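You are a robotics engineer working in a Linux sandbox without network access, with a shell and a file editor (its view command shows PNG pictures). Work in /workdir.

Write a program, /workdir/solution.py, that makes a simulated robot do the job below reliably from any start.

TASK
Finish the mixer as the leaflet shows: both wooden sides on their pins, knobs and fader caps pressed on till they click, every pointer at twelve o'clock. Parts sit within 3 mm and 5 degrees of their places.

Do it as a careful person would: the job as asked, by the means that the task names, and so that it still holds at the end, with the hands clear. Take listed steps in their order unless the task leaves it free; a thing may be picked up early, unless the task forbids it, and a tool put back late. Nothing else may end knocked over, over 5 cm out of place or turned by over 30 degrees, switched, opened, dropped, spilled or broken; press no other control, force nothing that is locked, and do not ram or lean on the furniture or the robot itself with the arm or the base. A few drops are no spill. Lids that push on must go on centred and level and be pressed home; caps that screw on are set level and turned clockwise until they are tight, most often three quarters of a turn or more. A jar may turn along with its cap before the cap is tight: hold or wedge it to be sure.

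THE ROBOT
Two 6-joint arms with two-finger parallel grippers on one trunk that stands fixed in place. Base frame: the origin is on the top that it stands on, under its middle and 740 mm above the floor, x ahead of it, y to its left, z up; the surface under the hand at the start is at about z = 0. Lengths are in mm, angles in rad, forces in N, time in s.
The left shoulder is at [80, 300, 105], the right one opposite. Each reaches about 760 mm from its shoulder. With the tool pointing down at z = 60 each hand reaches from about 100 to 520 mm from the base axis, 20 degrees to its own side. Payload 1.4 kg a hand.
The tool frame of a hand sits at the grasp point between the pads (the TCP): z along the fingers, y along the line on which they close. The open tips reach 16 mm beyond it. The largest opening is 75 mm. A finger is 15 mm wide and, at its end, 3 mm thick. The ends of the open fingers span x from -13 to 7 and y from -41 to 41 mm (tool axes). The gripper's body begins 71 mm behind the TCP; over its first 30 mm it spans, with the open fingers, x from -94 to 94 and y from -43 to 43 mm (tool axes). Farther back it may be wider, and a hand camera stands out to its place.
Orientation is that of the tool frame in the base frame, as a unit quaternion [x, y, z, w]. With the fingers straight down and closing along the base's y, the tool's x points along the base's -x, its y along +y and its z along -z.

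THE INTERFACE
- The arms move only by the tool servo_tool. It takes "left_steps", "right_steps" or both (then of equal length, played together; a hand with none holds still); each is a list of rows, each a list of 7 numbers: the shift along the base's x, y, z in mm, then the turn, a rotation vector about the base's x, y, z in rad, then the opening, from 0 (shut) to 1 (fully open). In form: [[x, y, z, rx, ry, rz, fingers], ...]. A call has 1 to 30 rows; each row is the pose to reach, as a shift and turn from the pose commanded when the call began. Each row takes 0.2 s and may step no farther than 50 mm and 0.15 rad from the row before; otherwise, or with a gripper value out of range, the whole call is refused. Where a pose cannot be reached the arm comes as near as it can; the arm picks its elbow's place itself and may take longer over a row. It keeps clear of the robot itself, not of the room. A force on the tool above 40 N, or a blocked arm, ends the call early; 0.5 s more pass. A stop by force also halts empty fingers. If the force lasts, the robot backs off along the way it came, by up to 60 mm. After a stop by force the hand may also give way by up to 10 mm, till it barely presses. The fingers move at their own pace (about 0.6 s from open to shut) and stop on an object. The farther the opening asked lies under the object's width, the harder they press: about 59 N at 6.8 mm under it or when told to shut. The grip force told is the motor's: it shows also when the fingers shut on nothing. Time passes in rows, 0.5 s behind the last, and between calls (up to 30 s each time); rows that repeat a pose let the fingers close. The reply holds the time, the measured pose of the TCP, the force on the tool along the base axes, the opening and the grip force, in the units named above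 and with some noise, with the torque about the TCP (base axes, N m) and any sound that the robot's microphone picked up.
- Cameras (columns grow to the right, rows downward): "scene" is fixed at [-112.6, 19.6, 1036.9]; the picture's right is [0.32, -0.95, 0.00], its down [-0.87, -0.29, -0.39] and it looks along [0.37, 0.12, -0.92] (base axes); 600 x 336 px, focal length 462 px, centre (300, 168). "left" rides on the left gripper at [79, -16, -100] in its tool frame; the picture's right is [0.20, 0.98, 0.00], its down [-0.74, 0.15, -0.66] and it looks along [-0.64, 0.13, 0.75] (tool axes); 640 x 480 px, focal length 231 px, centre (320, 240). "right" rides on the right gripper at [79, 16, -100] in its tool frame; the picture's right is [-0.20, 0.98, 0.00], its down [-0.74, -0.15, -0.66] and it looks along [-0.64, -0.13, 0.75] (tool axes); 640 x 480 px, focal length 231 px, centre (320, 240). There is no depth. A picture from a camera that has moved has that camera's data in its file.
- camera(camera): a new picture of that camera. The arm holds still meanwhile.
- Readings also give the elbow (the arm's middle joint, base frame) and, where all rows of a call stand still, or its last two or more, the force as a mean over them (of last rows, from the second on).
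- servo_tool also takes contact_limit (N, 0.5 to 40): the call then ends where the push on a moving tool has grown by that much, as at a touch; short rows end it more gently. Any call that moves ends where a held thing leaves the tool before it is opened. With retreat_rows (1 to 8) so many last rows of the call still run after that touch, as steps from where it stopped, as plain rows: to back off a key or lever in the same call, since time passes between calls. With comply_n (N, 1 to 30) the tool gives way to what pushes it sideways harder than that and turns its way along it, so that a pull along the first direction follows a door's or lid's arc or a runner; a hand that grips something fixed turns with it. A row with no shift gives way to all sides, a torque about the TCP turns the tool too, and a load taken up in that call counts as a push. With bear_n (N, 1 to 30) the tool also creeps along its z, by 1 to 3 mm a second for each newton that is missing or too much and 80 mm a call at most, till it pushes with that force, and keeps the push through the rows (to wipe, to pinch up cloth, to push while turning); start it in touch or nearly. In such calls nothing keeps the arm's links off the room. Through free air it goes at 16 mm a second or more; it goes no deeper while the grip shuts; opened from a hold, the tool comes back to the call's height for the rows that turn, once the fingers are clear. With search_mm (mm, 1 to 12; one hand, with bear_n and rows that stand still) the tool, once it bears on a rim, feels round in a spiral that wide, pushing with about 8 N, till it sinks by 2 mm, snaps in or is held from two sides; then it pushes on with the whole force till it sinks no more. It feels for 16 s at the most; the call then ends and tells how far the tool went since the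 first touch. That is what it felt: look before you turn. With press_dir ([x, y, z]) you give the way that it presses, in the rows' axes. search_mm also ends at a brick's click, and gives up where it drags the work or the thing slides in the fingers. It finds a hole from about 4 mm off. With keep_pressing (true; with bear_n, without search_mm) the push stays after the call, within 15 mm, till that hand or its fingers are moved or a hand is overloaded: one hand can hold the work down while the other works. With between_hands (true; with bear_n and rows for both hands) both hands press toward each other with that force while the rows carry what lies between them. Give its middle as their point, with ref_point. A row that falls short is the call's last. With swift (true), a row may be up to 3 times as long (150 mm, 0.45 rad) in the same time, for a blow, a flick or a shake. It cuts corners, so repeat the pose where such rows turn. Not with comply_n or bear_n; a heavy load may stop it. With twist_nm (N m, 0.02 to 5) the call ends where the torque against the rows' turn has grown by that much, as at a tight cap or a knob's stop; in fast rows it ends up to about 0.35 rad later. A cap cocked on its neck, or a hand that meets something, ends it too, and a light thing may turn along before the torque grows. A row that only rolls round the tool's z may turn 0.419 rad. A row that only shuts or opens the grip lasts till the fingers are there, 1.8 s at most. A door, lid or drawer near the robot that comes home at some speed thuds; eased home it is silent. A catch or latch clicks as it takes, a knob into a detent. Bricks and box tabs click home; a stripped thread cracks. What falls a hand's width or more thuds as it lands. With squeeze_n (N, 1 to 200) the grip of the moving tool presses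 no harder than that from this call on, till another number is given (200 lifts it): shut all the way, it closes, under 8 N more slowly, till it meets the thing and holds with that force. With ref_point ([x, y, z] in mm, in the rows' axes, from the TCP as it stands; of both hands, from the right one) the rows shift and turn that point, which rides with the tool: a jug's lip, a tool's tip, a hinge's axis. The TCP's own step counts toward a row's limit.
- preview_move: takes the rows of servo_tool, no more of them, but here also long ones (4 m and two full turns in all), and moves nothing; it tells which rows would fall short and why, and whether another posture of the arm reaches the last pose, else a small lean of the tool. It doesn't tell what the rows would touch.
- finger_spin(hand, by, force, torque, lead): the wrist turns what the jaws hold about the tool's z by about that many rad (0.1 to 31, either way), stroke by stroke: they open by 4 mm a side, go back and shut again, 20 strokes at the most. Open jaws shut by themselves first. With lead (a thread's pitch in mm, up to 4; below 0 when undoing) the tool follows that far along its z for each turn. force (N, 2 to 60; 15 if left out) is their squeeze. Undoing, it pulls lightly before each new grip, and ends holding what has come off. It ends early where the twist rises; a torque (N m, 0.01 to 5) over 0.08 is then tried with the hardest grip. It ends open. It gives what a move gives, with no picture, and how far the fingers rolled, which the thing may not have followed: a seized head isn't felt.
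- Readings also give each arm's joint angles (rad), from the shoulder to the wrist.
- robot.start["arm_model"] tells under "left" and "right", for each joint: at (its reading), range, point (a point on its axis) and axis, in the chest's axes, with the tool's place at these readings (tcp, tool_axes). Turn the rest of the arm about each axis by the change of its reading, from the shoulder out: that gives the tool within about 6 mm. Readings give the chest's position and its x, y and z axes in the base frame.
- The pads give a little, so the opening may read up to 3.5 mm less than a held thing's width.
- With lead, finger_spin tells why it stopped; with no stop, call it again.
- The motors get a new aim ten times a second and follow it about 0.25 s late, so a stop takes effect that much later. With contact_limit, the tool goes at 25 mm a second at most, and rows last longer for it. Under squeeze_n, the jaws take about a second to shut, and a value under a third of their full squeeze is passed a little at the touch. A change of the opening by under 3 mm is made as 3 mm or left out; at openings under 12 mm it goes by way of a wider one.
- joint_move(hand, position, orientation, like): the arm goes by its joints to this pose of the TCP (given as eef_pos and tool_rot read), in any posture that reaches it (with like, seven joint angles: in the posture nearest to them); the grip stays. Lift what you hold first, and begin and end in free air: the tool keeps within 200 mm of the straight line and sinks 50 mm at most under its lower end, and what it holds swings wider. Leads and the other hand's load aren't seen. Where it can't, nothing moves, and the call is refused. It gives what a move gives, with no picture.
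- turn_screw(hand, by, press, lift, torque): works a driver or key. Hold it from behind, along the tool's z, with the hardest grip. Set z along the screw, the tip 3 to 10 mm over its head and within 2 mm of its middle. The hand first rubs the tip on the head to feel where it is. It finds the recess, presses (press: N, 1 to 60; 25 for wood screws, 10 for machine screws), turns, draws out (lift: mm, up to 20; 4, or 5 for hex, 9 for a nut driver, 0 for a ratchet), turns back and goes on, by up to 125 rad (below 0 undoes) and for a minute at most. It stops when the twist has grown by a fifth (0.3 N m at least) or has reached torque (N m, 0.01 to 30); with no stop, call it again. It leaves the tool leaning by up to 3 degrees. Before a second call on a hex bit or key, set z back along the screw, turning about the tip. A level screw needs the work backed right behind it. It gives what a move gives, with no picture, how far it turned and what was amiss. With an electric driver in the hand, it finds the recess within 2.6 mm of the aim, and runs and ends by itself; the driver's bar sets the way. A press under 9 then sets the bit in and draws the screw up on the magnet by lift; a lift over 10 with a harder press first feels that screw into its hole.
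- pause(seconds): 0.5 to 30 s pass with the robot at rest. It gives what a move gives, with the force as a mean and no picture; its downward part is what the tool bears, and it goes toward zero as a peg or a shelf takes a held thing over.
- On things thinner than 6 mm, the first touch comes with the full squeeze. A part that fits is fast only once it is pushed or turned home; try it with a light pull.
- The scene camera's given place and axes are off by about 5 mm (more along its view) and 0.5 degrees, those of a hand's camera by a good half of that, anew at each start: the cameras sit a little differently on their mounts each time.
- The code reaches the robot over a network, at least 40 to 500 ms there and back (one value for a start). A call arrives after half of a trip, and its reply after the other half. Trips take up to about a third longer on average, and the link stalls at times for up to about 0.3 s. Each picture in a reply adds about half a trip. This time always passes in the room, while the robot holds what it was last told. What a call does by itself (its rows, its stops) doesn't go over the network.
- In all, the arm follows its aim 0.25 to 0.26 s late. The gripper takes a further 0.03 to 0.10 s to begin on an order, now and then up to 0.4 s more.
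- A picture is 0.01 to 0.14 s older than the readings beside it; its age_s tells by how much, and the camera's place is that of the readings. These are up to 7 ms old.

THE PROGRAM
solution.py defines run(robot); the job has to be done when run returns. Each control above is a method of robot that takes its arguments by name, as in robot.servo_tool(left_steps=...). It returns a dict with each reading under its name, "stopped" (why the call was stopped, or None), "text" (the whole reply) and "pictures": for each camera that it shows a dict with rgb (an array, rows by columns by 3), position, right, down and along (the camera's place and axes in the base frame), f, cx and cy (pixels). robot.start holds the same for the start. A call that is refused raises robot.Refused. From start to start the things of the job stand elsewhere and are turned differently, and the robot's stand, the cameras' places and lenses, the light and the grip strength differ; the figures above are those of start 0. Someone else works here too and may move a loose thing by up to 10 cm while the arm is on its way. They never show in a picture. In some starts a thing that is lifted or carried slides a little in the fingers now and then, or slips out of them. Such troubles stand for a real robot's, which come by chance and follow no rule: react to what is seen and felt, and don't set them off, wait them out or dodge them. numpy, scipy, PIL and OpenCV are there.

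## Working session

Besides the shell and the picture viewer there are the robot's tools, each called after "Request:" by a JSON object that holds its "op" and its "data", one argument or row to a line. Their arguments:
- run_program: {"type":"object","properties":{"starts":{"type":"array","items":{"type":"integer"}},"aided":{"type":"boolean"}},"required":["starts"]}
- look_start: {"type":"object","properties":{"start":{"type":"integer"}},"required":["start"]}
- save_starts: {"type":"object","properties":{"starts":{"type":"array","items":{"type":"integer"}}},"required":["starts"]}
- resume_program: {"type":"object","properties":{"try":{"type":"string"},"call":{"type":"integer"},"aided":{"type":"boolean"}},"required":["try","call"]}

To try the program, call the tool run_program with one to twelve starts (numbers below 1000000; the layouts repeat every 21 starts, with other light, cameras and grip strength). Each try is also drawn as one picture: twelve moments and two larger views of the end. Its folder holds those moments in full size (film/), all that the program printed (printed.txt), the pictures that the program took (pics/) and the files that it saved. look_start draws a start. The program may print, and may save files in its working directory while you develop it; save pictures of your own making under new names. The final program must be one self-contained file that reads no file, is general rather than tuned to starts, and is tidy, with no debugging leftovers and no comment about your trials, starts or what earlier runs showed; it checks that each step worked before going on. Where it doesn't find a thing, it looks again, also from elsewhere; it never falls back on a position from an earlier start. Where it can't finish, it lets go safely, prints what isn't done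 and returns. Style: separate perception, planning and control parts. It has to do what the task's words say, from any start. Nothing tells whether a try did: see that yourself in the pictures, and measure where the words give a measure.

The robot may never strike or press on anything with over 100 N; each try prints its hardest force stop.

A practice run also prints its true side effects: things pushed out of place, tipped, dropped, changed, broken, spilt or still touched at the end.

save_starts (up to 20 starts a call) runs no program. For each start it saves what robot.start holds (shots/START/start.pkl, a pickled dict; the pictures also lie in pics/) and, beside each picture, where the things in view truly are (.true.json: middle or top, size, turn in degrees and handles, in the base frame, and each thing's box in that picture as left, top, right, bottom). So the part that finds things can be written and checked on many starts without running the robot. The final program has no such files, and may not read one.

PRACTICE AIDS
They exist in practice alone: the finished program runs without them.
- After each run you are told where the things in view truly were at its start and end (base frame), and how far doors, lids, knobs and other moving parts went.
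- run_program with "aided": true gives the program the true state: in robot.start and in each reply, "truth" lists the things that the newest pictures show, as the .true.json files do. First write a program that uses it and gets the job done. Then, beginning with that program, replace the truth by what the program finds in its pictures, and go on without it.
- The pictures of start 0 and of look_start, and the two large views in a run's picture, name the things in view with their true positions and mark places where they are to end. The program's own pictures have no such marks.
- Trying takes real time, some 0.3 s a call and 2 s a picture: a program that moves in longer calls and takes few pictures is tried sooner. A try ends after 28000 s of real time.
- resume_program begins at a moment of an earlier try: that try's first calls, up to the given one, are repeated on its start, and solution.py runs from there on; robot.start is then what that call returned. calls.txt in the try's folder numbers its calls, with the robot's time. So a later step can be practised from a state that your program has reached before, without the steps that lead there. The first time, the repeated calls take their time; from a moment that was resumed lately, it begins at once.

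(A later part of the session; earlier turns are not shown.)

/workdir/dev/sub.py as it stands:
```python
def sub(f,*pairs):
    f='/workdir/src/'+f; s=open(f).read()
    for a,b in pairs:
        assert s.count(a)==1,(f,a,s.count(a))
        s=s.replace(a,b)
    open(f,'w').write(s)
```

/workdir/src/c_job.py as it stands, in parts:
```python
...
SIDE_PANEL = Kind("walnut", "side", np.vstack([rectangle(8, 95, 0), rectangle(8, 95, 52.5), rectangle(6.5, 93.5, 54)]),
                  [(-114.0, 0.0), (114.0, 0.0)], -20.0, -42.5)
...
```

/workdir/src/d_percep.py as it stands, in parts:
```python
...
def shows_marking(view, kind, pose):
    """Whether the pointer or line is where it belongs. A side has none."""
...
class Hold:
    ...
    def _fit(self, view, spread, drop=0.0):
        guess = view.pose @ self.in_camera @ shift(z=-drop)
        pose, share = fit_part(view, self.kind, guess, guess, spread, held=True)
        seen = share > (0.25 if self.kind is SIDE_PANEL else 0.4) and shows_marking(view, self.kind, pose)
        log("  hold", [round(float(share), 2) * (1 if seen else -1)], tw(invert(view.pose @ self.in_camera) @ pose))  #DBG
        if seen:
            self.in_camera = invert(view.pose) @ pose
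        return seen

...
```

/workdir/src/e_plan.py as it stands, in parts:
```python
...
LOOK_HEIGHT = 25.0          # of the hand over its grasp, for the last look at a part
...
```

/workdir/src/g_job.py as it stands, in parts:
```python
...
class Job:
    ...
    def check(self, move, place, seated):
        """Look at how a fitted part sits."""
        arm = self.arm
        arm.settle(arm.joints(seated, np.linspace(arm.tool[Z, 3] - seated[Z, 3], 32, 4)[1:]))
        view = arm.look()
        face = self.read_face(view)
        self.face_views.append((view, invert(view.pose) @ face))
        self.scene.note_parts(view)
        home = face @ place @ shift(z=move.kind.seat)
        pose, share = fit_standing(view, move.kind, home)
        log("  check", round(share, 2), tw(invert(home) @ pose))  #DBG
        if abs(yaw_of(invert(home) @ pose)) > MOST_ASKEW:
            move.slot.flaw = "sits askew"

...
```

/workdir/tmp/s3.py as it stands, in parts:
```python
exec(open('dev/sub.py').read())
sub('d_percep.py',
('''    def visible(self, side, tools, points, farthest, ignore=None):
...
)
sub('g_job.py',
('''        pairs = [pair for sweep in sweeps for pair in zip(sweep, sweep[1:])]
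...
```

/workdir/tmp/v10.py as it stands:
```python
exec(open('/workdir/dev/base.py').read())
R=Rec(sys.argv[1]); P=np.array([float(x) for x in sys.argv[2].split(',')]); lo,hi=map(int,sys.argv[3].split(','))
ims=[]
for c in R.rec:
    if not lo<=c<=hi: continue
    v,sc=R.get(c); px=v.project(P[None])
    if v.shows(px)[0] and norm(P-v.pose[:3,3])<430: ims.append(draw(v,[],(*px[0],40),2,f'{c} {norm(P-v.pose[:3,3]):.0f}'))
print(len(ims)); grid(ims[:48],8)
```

View /workdir/tmp/a.png

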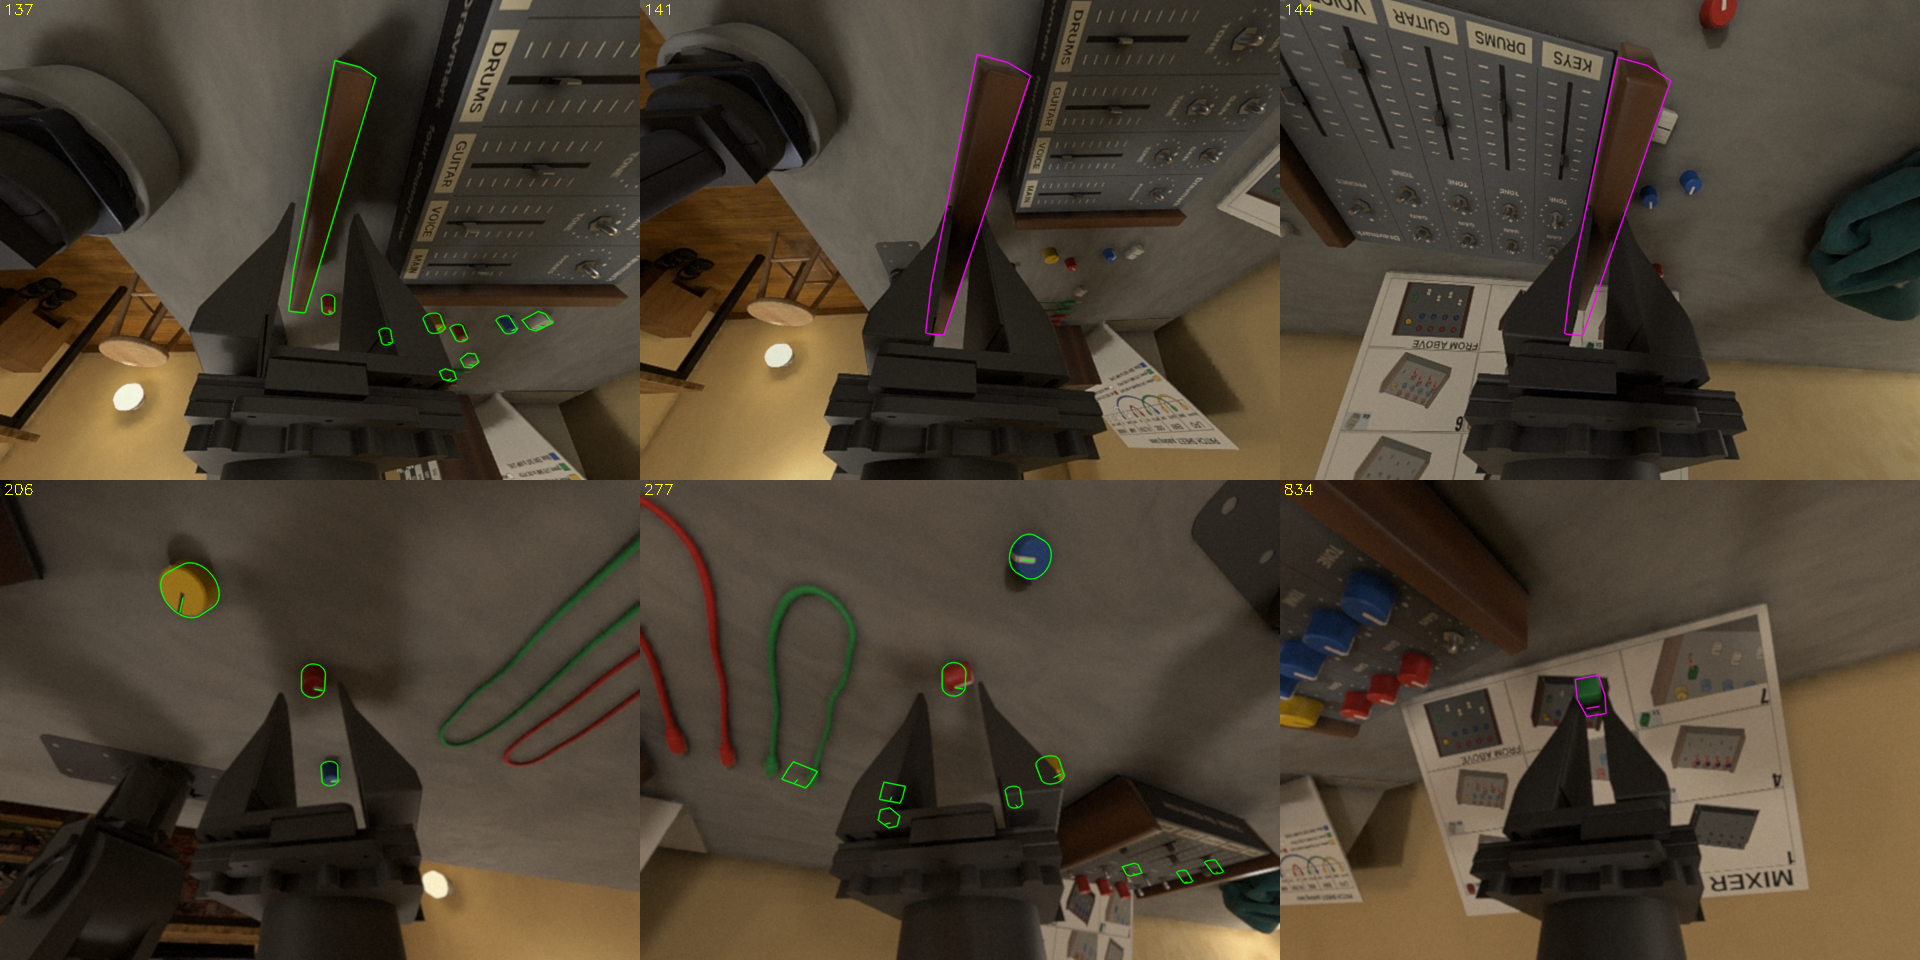

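```bash
cd /workdir; python3 - <<'E'
exec(open('dev/sub.py').read())
sub('d_percep.py',('''        seen = share > (0.25 if self.kind is SIDE_PANEL else 0.4) and shows_marking(view, self.kind, pose)
''','''        seen = share > (0.25 if self.kind is SIDE_PANEL else 0.4)
        seen &= self.kind.form != "knob" or shows_marking(view, self.kind, pose)
'''))
sub('g_job.py',('seated[Z, 3], 32, 4)','seated[Z, 3], LOOK_HEIGHT, 4)'))
s=open('tmp/v10.py').read().replace("<430","<float(sys.argv[4])").replace("(*px[0],40),2","(*px[0],25),3").replace("ims[:48],8","ims[:24],8"); open('tmp/v10.py','w').write(s)
E
python3 tmp/v10.py 029_start54 226,-455,8 240,420 260
```

```text
12
```

View /workdir/tmp/a.png

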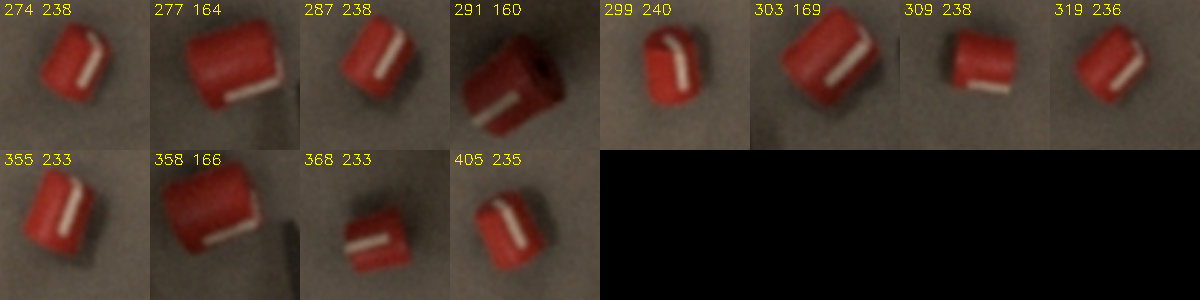

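```bash
cd /workdir; wc -l src/*.py; cat src/a_geometry.py src/b_robot.py src/c_job.py
```

```text
  102 src/a_geometry.py
  210 src/b_robot.py
   64 src/c_job.py
  700 src/d_percep.py
  302 src/e_plan.py
  134 src/f_control.py
  413 src/g_job.py
 1925 total
"""Finish the mixer: both wooden sides, then the knobs, then the fader caps.

The print on the mixer's faceplate is the measuring standard. The hand cameras
calibrate the arms against it, and each part is lined up with its pin, shaft or
lever in a picture that shows both the held part and that print.

Lengths are in mm and angles in rad. A pose is a 4 x 4 matrix; most functions
take stacks of them. Sections: geometry, robot model, job model, perception,
planning, control, the job.
"""
import itertools
from contextlib import contextmanager
from dataclasses import dataclass
from functools import cached_property

import cv2
import numpy as np
from scipy import ndimage
from scipy.optimize import linear_sum_assignment
from scipy.spatial import cKDTree
from scipy.spatial.transform import Rotation

X, Y, Z = 0, 1, 2
rad = np.radians


class Fault(Exception):
    """A step did not go as planned."""


# =============================================================================
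# Geometry
# =============================================================================

def shift(x=0.0, y=0.0, z=0.0):
    x, y, z = np.broadcast_arrays(x, y, z)
    pose = np.zeros(x.shape + (4, 4)) + np.eye(4)
    pose[..., X, 3], pose[..., Y, 3], pose[..., Z, 3] = x, y, z
    return pose


def turn(axis, angle):
    pose = np.zeros(np.shape(angle) + (4, 4)) + np.eye(4)
    i, j = (axis + 1) % 3, (axis + 2) % 3
    pose[..., i, i] = pose[..., j, j] = np.cos(angle)
    pose[..., j, i], pose[..., i, j] = np.sin(angle), -np.sin(angle)
    return pose


def make_pose(rotation, position):
    pose = shift(*np.moveaxis(np.asarray(position, float), -1, 0))
    pose[..., :3, :3] = rotation
    return pose


def invert(pose):
    back = np.swapaxes(pose[..., :3, :3], -1, -2)
    return make_pose(back, -(back @ pose[..., :3, 3:])[..., 0])


def apply(pose, points):
    """Points (n x 3) moved by a pose, or by each of a stack of poses."""
    return np.asarray(points) @ np.swapaxes(pose[..., :3, :3], -1, -2) + pose[..., None, :3, 3]


def from_twist(twist):
    """The pose of a rotation vector followed by a shift (six numbers)."""
    twist = np.array(twist, float)
    return make_pose(Rotation.from_rotvec(twist[..., :3]).as_matrix(), twist[..., 3:])


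def to_twist(pose):
    rotation = Rotation.from_matrix(pose[..., :3, :3]).as_rotvec()
    return np.concatenate([rotation, pose[..., :3, 3]], -1)


def wrap(angle, period=2 * np.pi):
    return (angle + period / 2) % period - period / 2


def yaw_of(pose):
    return np.arctan2(pose[..., Y, X], pose[..., X, X])


def norm(vectors):
    return np.linalg.norm(vectors, axis=-1)


def ring(radius, z, count=40):
    angles = np.arange(count) * 2 * np.pi / count
    return np.c_[radius * np.cos(angles), radius * np.sin(angles), np.full(count, z)]


def rectangle(half_x, half_y, z):
    return np.array([[half_x, half_y, z], [-half_x, half_y, z],
                     [-half_x, -half_y, z], [half_x, -half_y, z]], float)


def lattice(*axes):
    """Every combination of the given values, one per row."""
    return np.stack(np.meshgrid(*axes, indexing="ij"), -1).reshape(-1, len(axes)).astype(float)


# =============================================================================
# Robot model
# =============================================================================

SIDES = {"left": 1, "right": -1}
JOINT_LOW = np.array([-2.583, -1.536, 0.30, -1.536, -1.536, -2.059])
JOINT_HIGH = np.array([2.583, 2.059, 3.054, 1.536, 1.536, 2.059])
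SHOULDER_OUT, UPPER_ARM, FOREARM, WRIST_LINK = 20.0, 264.0, (245.0, 60.0), 74.0
DOWN = turn(Y, np.pi)
FLANGE = shift(-44.0, 0, -166.3) @ DOWN
LINK_WEIGHTS = ((1, (0, 0, 132), 14.7), (2, (122, 0, 30), 9.8), (3, (0, 0, -37), 4.4),
                (4, (0, 0, 0), 3.9), (5, (-5, 0, -70), 7.8))    # link, centre, N
JOINT_STIFFNESS = np.array([80, 80, 80, 10, 10, 10])           # N m per rad
POLE = np.array([-15.0, 0.0])
FULL_OPENING = 75.0
FINGERTIP = 16.0
FINGER_SECTIONS = ((16, -7, 3), (-10, -28, 7), (-30, -46, 16), (-52, -68, 25),
                   (-70, -94, 25))                              # z, back edge x, thickness
FINGER_FRONT = 6.0


def arm_base(side):
    return shift(60.0, 300.0 * side, 105.0)


def link_frames(q):
    """The frames of the six links and of the tool, relative to the arm's base."""
    q = np.moveaxis(np.asarray(q, float), -1, 0)
    steps = (turn(Z, q[0]), shift(SHOULDER_OUT) @ turn(Y, q[1]),
             shift(z=UPPER_ARM) @ turn(Y, q[2] - np.pi / 2),
             shift(FOREARM[0], 0, FOREARM[1]) @ turn(Y, q[3] - np.pi / 2),
             shift(z=-WRIST_LINK) @ turn(X, q[4]), turn(Z, q[5]), FLANGE)
    return list(itertools.accumulate(steps, np.matmul))


def forward(q):
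    return link_frames(q)[-1]


def inverse(tool):
    """Joint angles for a tool pose relative to the arm's base; NaN if out of reach."""
    wrist = tool @ invert(FLANGE)
    x, y, z = np.moveaxis(wrist[..., :3, 3], -1, 0)
    swing = np.arctan2(y, x)
    rest = turn(Z, -swing) @ wrist
    pitch = np.arctan2(rest[..., 0, 2], rest[..., 2, 2])
    lean = -np.arcsin(np.clip(rest[..., 1, 2], -1, 1))
    roll = np.arctan2(rest[..., 1, 0], rest[..., 1, 1])
    out = np.hypot(x, y) - SHOULDER_OUT + WRIST_LINK * np.sin(pitch)
    up = z + WRIST_LINK * np.cos(pitch)
    forearm = np.hypot(*FOREARM)
    cosine = (out ** 2 + up ** 2 - UPPER_ARM ** 2 - forearm ** 2) / (2 * UPPER_ARM * forearm)
    bend = np.arccos(np.where(abs(cosine) < 1, cosine, np.nan))
    shoulder = np.arctan2(out, up) - np.arctan2(forearm * np.sin(bend), UPPER_ARM + forearm * np.cos(bend))
    elbow = bend + np.arctan2(FOREARM[1], FOREARM[0])
    return np.stack([swing, shoulder, elbow, pitch + np.pi - shoulder - elbow, lean, roll], -1)


def joint_margin(q):
    """How far the joints are from their nearest limit; negative if out of reach."""
    return np.nan_to_num(np.minimum(q - JOINT_LOW, JOINT_HIGH - q).min(-1), nan=-1.0)


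def gravity_torques(q, weights=LINK_WEIGHTS):
    frames = link_frames(q)
    torques = np.zeros(np.shape(q))
    for link, centre, weight in weights:
        point = apply(frames[link], [centre])[..., 0, :]
        for joint, axis in enumerate((Z, Y, Y, Y, X, Z)[:link + 1]):
            arm, along = point - frames[joint][..., :3, 3], frames[joint][..., :3, axis]
            torques[..., joint] += weight * (arm[..., X] * along[..., Y] - arm[..., Y] * along[..., X]) / 1000
    return torques


def tool_attitude(heading, pitch=0.0):
    """Fingers down with the camera looking along the heading, then pitched forward."""
    return turn(Z, heading) @ turn(Y, -np.asarray(pitch)) @ DOWN


def camera_mount(side):
    axes = np.array([[0.203 * side, -0.739, -0.642], [0.979, 0.154 * side, 0.133 * side], [0, -0.656, 0.755]])
    return make_pose(Rotation.from_matrix(axes).as_matrix(), [78.5, -16.2 * side, -100.5])


def finger_corners(opening, side):
    """Corners of one finger in the tool frame, four for each cross-section."""
    return np.array([[(x, side * (opening / 2 + t), z) for x in (back, FINGER_FRONT) for t in (0, thick)]
                     for z, back, thick in FINGER_SECTIONS], float)


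def hand_points(opening, side):
    """Points on the hand's surface in the tool frame, for collision checks."""
    points = []
    for finger in SIDES.values():
        corners = finger_corners(opening, finger)
        corners = np.concatenate([corners, (corners[:, 1:2] + corners[:, 3:]) / 2], 1)
        points += [np.linspace(a, b, 4, endpoint=False).reshape(-1, 3) for a, b in zip(corners, corners[1:])]
    half = max(43.0, opening / 2 + 25)
    points.append(lattice(np.linspace(-94, 6, 6), np.linspace(-half, half, 5), [-71]))
    points.append(lattice([-94, -44, 6], [-half, half], [-101]))
    points.append(lattice([66, 100], np.array([-15, 15]) - 16 * side, [-95, -128]))
    points += [ring(32, z, 8) + [-44, 0, 0] for z in (-135, -170)]
    return np.vstack(points)


def wrist_points(q):
    """Points around the wrist motors and under the forearm, relative to the arm's base."""
    frames = link_frames(q)
    return np.concatenate([apply(frames[3], lattice([-40, 72], [-35, 35], [-100, -35, 30])),
                           apply(frames[2], lattice([90, 150, 210], [-35, 35], [25]))], -2)


def body_clearance(points):
    """For each set of points, the rough gap to the zones that the robot keeps free around its bases and pole."""
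    gaps = [norm(points[..., :2] - POLE) - 45]
    for side in SIDES.values():
        local = abs(points - arm_base(side)[:3, 3] * [1, 1, 0])
        gaps.append(norm(np.maximum(local - [7, 77, 40], 0)) - 37)
        gaps.append(np.hypot(norm(local[..., :2]), np.maximum(local[..., Z] - 130, 0)) - 59)
    return np.min(gaps, (0, -1))


def pole_clearance(side, q):
    """For each posture, how much nearer the robot lets forearm and wrist come to its pole."""
    spine = apply(arm_base(side) @ link_frames(q)[2], np.linspace(0, [FOREARM[0], 0, FOREARM[1]], 7))
    return norm(spine[..., :2] - POLE).min(-1) - 108


class Calibration:
    """Kalman filter for where the arms and the mixer truly are.

    For each arm the state holds the pose of its base, joint offsets, joint sag
    under gravity and the pose of the camera on its mount. The mixer's x, y and
    yaw come last.
    """

    ARM_SPREAD = np.r_[[0.02] * 3, [5.0] * 3, 0.02, 0.02, 0.02, 0.03, 0.04, 0.03,
                       0, 0.0015, 0.002, 0.005, 0.015, 0, [0.006] * 3, 2.0, 2.0, 3.5]
    SIZE = len(ARM_SPREAD)
    JOINT_NOISE = np.array([1.5, 1.0, 1.0, 1.2, 1.2, 1.2]) * 1e-3

    def __init__(self):
        self.state = np.zeros(2 * self.SIZE + 3)
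        self.covariance = np.diag(np.r_[self.ARM_SPREAD, self.ARM_SPREAD, 0, 0, 0] ** 2)

    def _first(self, side):
        return 0 if side > 0 else self.SIZE

    def _arm(self, side, state=None):
        state = self.state if state is None else state
        return np.split(state[..., self._first(side):self._first(side) + self.SIZE], 4, -1)

    def base(self, side):
        return arm_base(side) @ from_twist(self._arm(side)[0])

    def tool(self, side, q, state=None):
        """The true tool pose at these joint readings."""
        base, offsets, sag, _ = self._arm(side, state)
        return arm_base(side) @ from_twist(base) @ forward(q + offsets + sag * gravity_torques(q))

    def eye(self, side, state=None):
        """The camera's pose in the tool frame."""
        return camera_mount(side) @ from_twist(self._arm(side, state)[3])

    def camera(self, side, q, state=None):
        return self.tool(side, q, state) @ self.eye(side, state)

    def face(self, state=None):
        """The pose of the mixer's faceplate."""
        x, y, yaw = np.moveaxis((self.state if state is None else state)[..., -3:], -1, 0)
        return shift(x, y, FACE_HEIGHT) @ turn(Z, yaw)

    def joints(self, side, tool):
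        """The joint readings at which the tool truly has this pose."""
        _, offsets, sag, _ = self._arm(side)
        unsagged = inverse(invert(self.base(side)) @ tool) - offsets
        return unsagged - sag * gravity_torques(unsagged - sag * gravity_torques(unsagged))

    def set_mixer(self, pose):
        """Forget where the mixer was, and start from this rough pose."""
        self.state[-3:] = pose[X, 3], pose[Y, 3], yaw_of(pose)
        self.covariance[-3:] = self.covariance[:, -3:] = 0
        self.covariance[-3:, -3:] = np.diag([30.0, 30.0, 0.2]) ** 2

    def _correct(self, side, errors_of, noise):
        """One iterated Kalman step on a measurement's errors, given as a function of states."""
        state, step = self.state, 1e-5
        for _ in range(3):
            errors = errors_of(np.vstack([state, state + step * np.eye(len(state))]))
            slope = (errors[1:] - errors[0]).T / step
            by_joint = slope[:, self._first(side) + 6:self._first(side) + 12] * self.JOINT_NOISE
            spread = slope @ self.covariance @ slope.T + by_joint @ by_joint.T + noise
            surprise = np.linalg.solve(spread, errors[0] + slope @ (self.state - state))
            state = self.state - self.covariance @ slope.T @ surprise
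        gain = self.covariance @ slope.T
        self.state, self.covariance = state, self.covariance - gain @ np.linalg.solve(spread, gain.T)
        return surprise

    def note_face(self, side, q, seen, seen_covariance):
        """Take in the faceplate's pose as a camera saw it; returns that pose, refined."""
        def errors_of(states):
            return to_twist(invert(self.camera(side, q, states)) @ self.face(states) @ invert(seen))

        self.covariance[-3:, -3:] += np.diag([0.15, 0.15, 0.0005]) ** 2
        return from_twist(seen_covariance @ self._correct(side, errors_of, seen_covariance)) @ seen

    def note_touch(self, side, q, point, height, spread):
        """Take in that a point of the tool frame rests on something at this height."""
        self._correct(side, lambda states: apply(self.tool(side, q, states), [point])[..., Z] - height, spread ** 2)


# =============================================================================
# Job model. The faceplate frame has x to the right, y toward twelve o'clock
# and z up. A part's frame lies in the middle of its underside; a knob's pointer
# and the long edges of caps and sides run along y.
# =============================================================================

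FACE_HEIGHT = 48.0
FACE_HALF = (105.0, 95.0)
PLATE_HALF = (122.5, 95.0)
CONTROLS_HALF = np.array([92.0, 80.0, 31.0])       # a box from the table up that holds all shafts and levers
CHANNELS = (-82.0, -42.0, -2.0, 38.0, 80.0)
KNOB_ROWS = {"red": [(x, 68.0) for x in CHANNELS[:4]], "blue": [(x, 26.0) for x in CHANNELS[:4]],
             "yellow": [(CHANNELS[4], 47.0)]}
FADER_TRAVEL = (-76.0, -10.0)
TICK_PITCH = 7.5
BLADE_HALF = 4.0


def printed_marks():
    """Centres of the ticks beside the faders and of the dots around the shafts."""
    marks = [(x + side * 10.5, -73 + TICK_PITCH * k) for x in CHANNELS for side in (-1, 1) for k in range(9)]
    for colour, shafts in KNOB_ROWS.items():
        radius = 16.5 if colour == "yellow" else 13.5
        marks += [(x + radius * np.sin(a), y + radius * np.cos(a))
                  for x, y in shafts for a in rad(27) * np.arange(-5, 6)]
    return np.c_[marks, np.zeros(len(marks))]


MARKS = printed_marks()


@dataclass(eq=False)
class Kind:
    """A sort of part. Its places are on the faceplate; a cap's y is where its lever is found."""
    colour: str
    form: str
    corners: np.ndarray
    places: list
    entry: float        # height of its underside over the faceplate when it meets its pin, shaft or lever
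    seat: float         # the same when it is home

    def __post_init__(self):
        self.name = f"{self.colour} {self.form}"
        self.half = abs(self.corners).max(0) * [1, 1, 0.5]
        self.height = 2 * self.half[Z]
        self.period = 2 * np.pi if self.form == "knob" else np.pi


def knob(colour, radius):
    corners = np.vstack([ring(radius + 0.1, 0), ring(radius - 0.8, 17.2), ring(radius - 1.6, 18)])
    return Kind(colour, "knob", corners, KNOB_ROWS[colour], 12.5, 1.5)


def cap(colour, channels):
    corners = np.vstack([rectangle(7, 12, 0), rectangle(6.5, 11.5, 13.4), rectangle(5.9, 10.9, 14)])
    return Kind(colour, "cap", corners, [(x, np.mean(FADER_TRAVEL)) for x in channels], 10.0, 1.5)


SIDE_PANEL = Kind("walnut", "side", np.vstack([rectangle(8, 95, 0), rectangle(8, 95, 52.5), rectangle(6.5, 93.5, 54)]),
                  [(-114.0, 0.0), (114.0, 0.0)], -20.0, -42.5)
STEPS = (SIDE_PANEL, knob("red", 8.5), knob("blue", 8.5), knob("yellow", 11.5),
         cap("white", CHANNELS[:4]), cap("green", CHANNELS[4:]))
```

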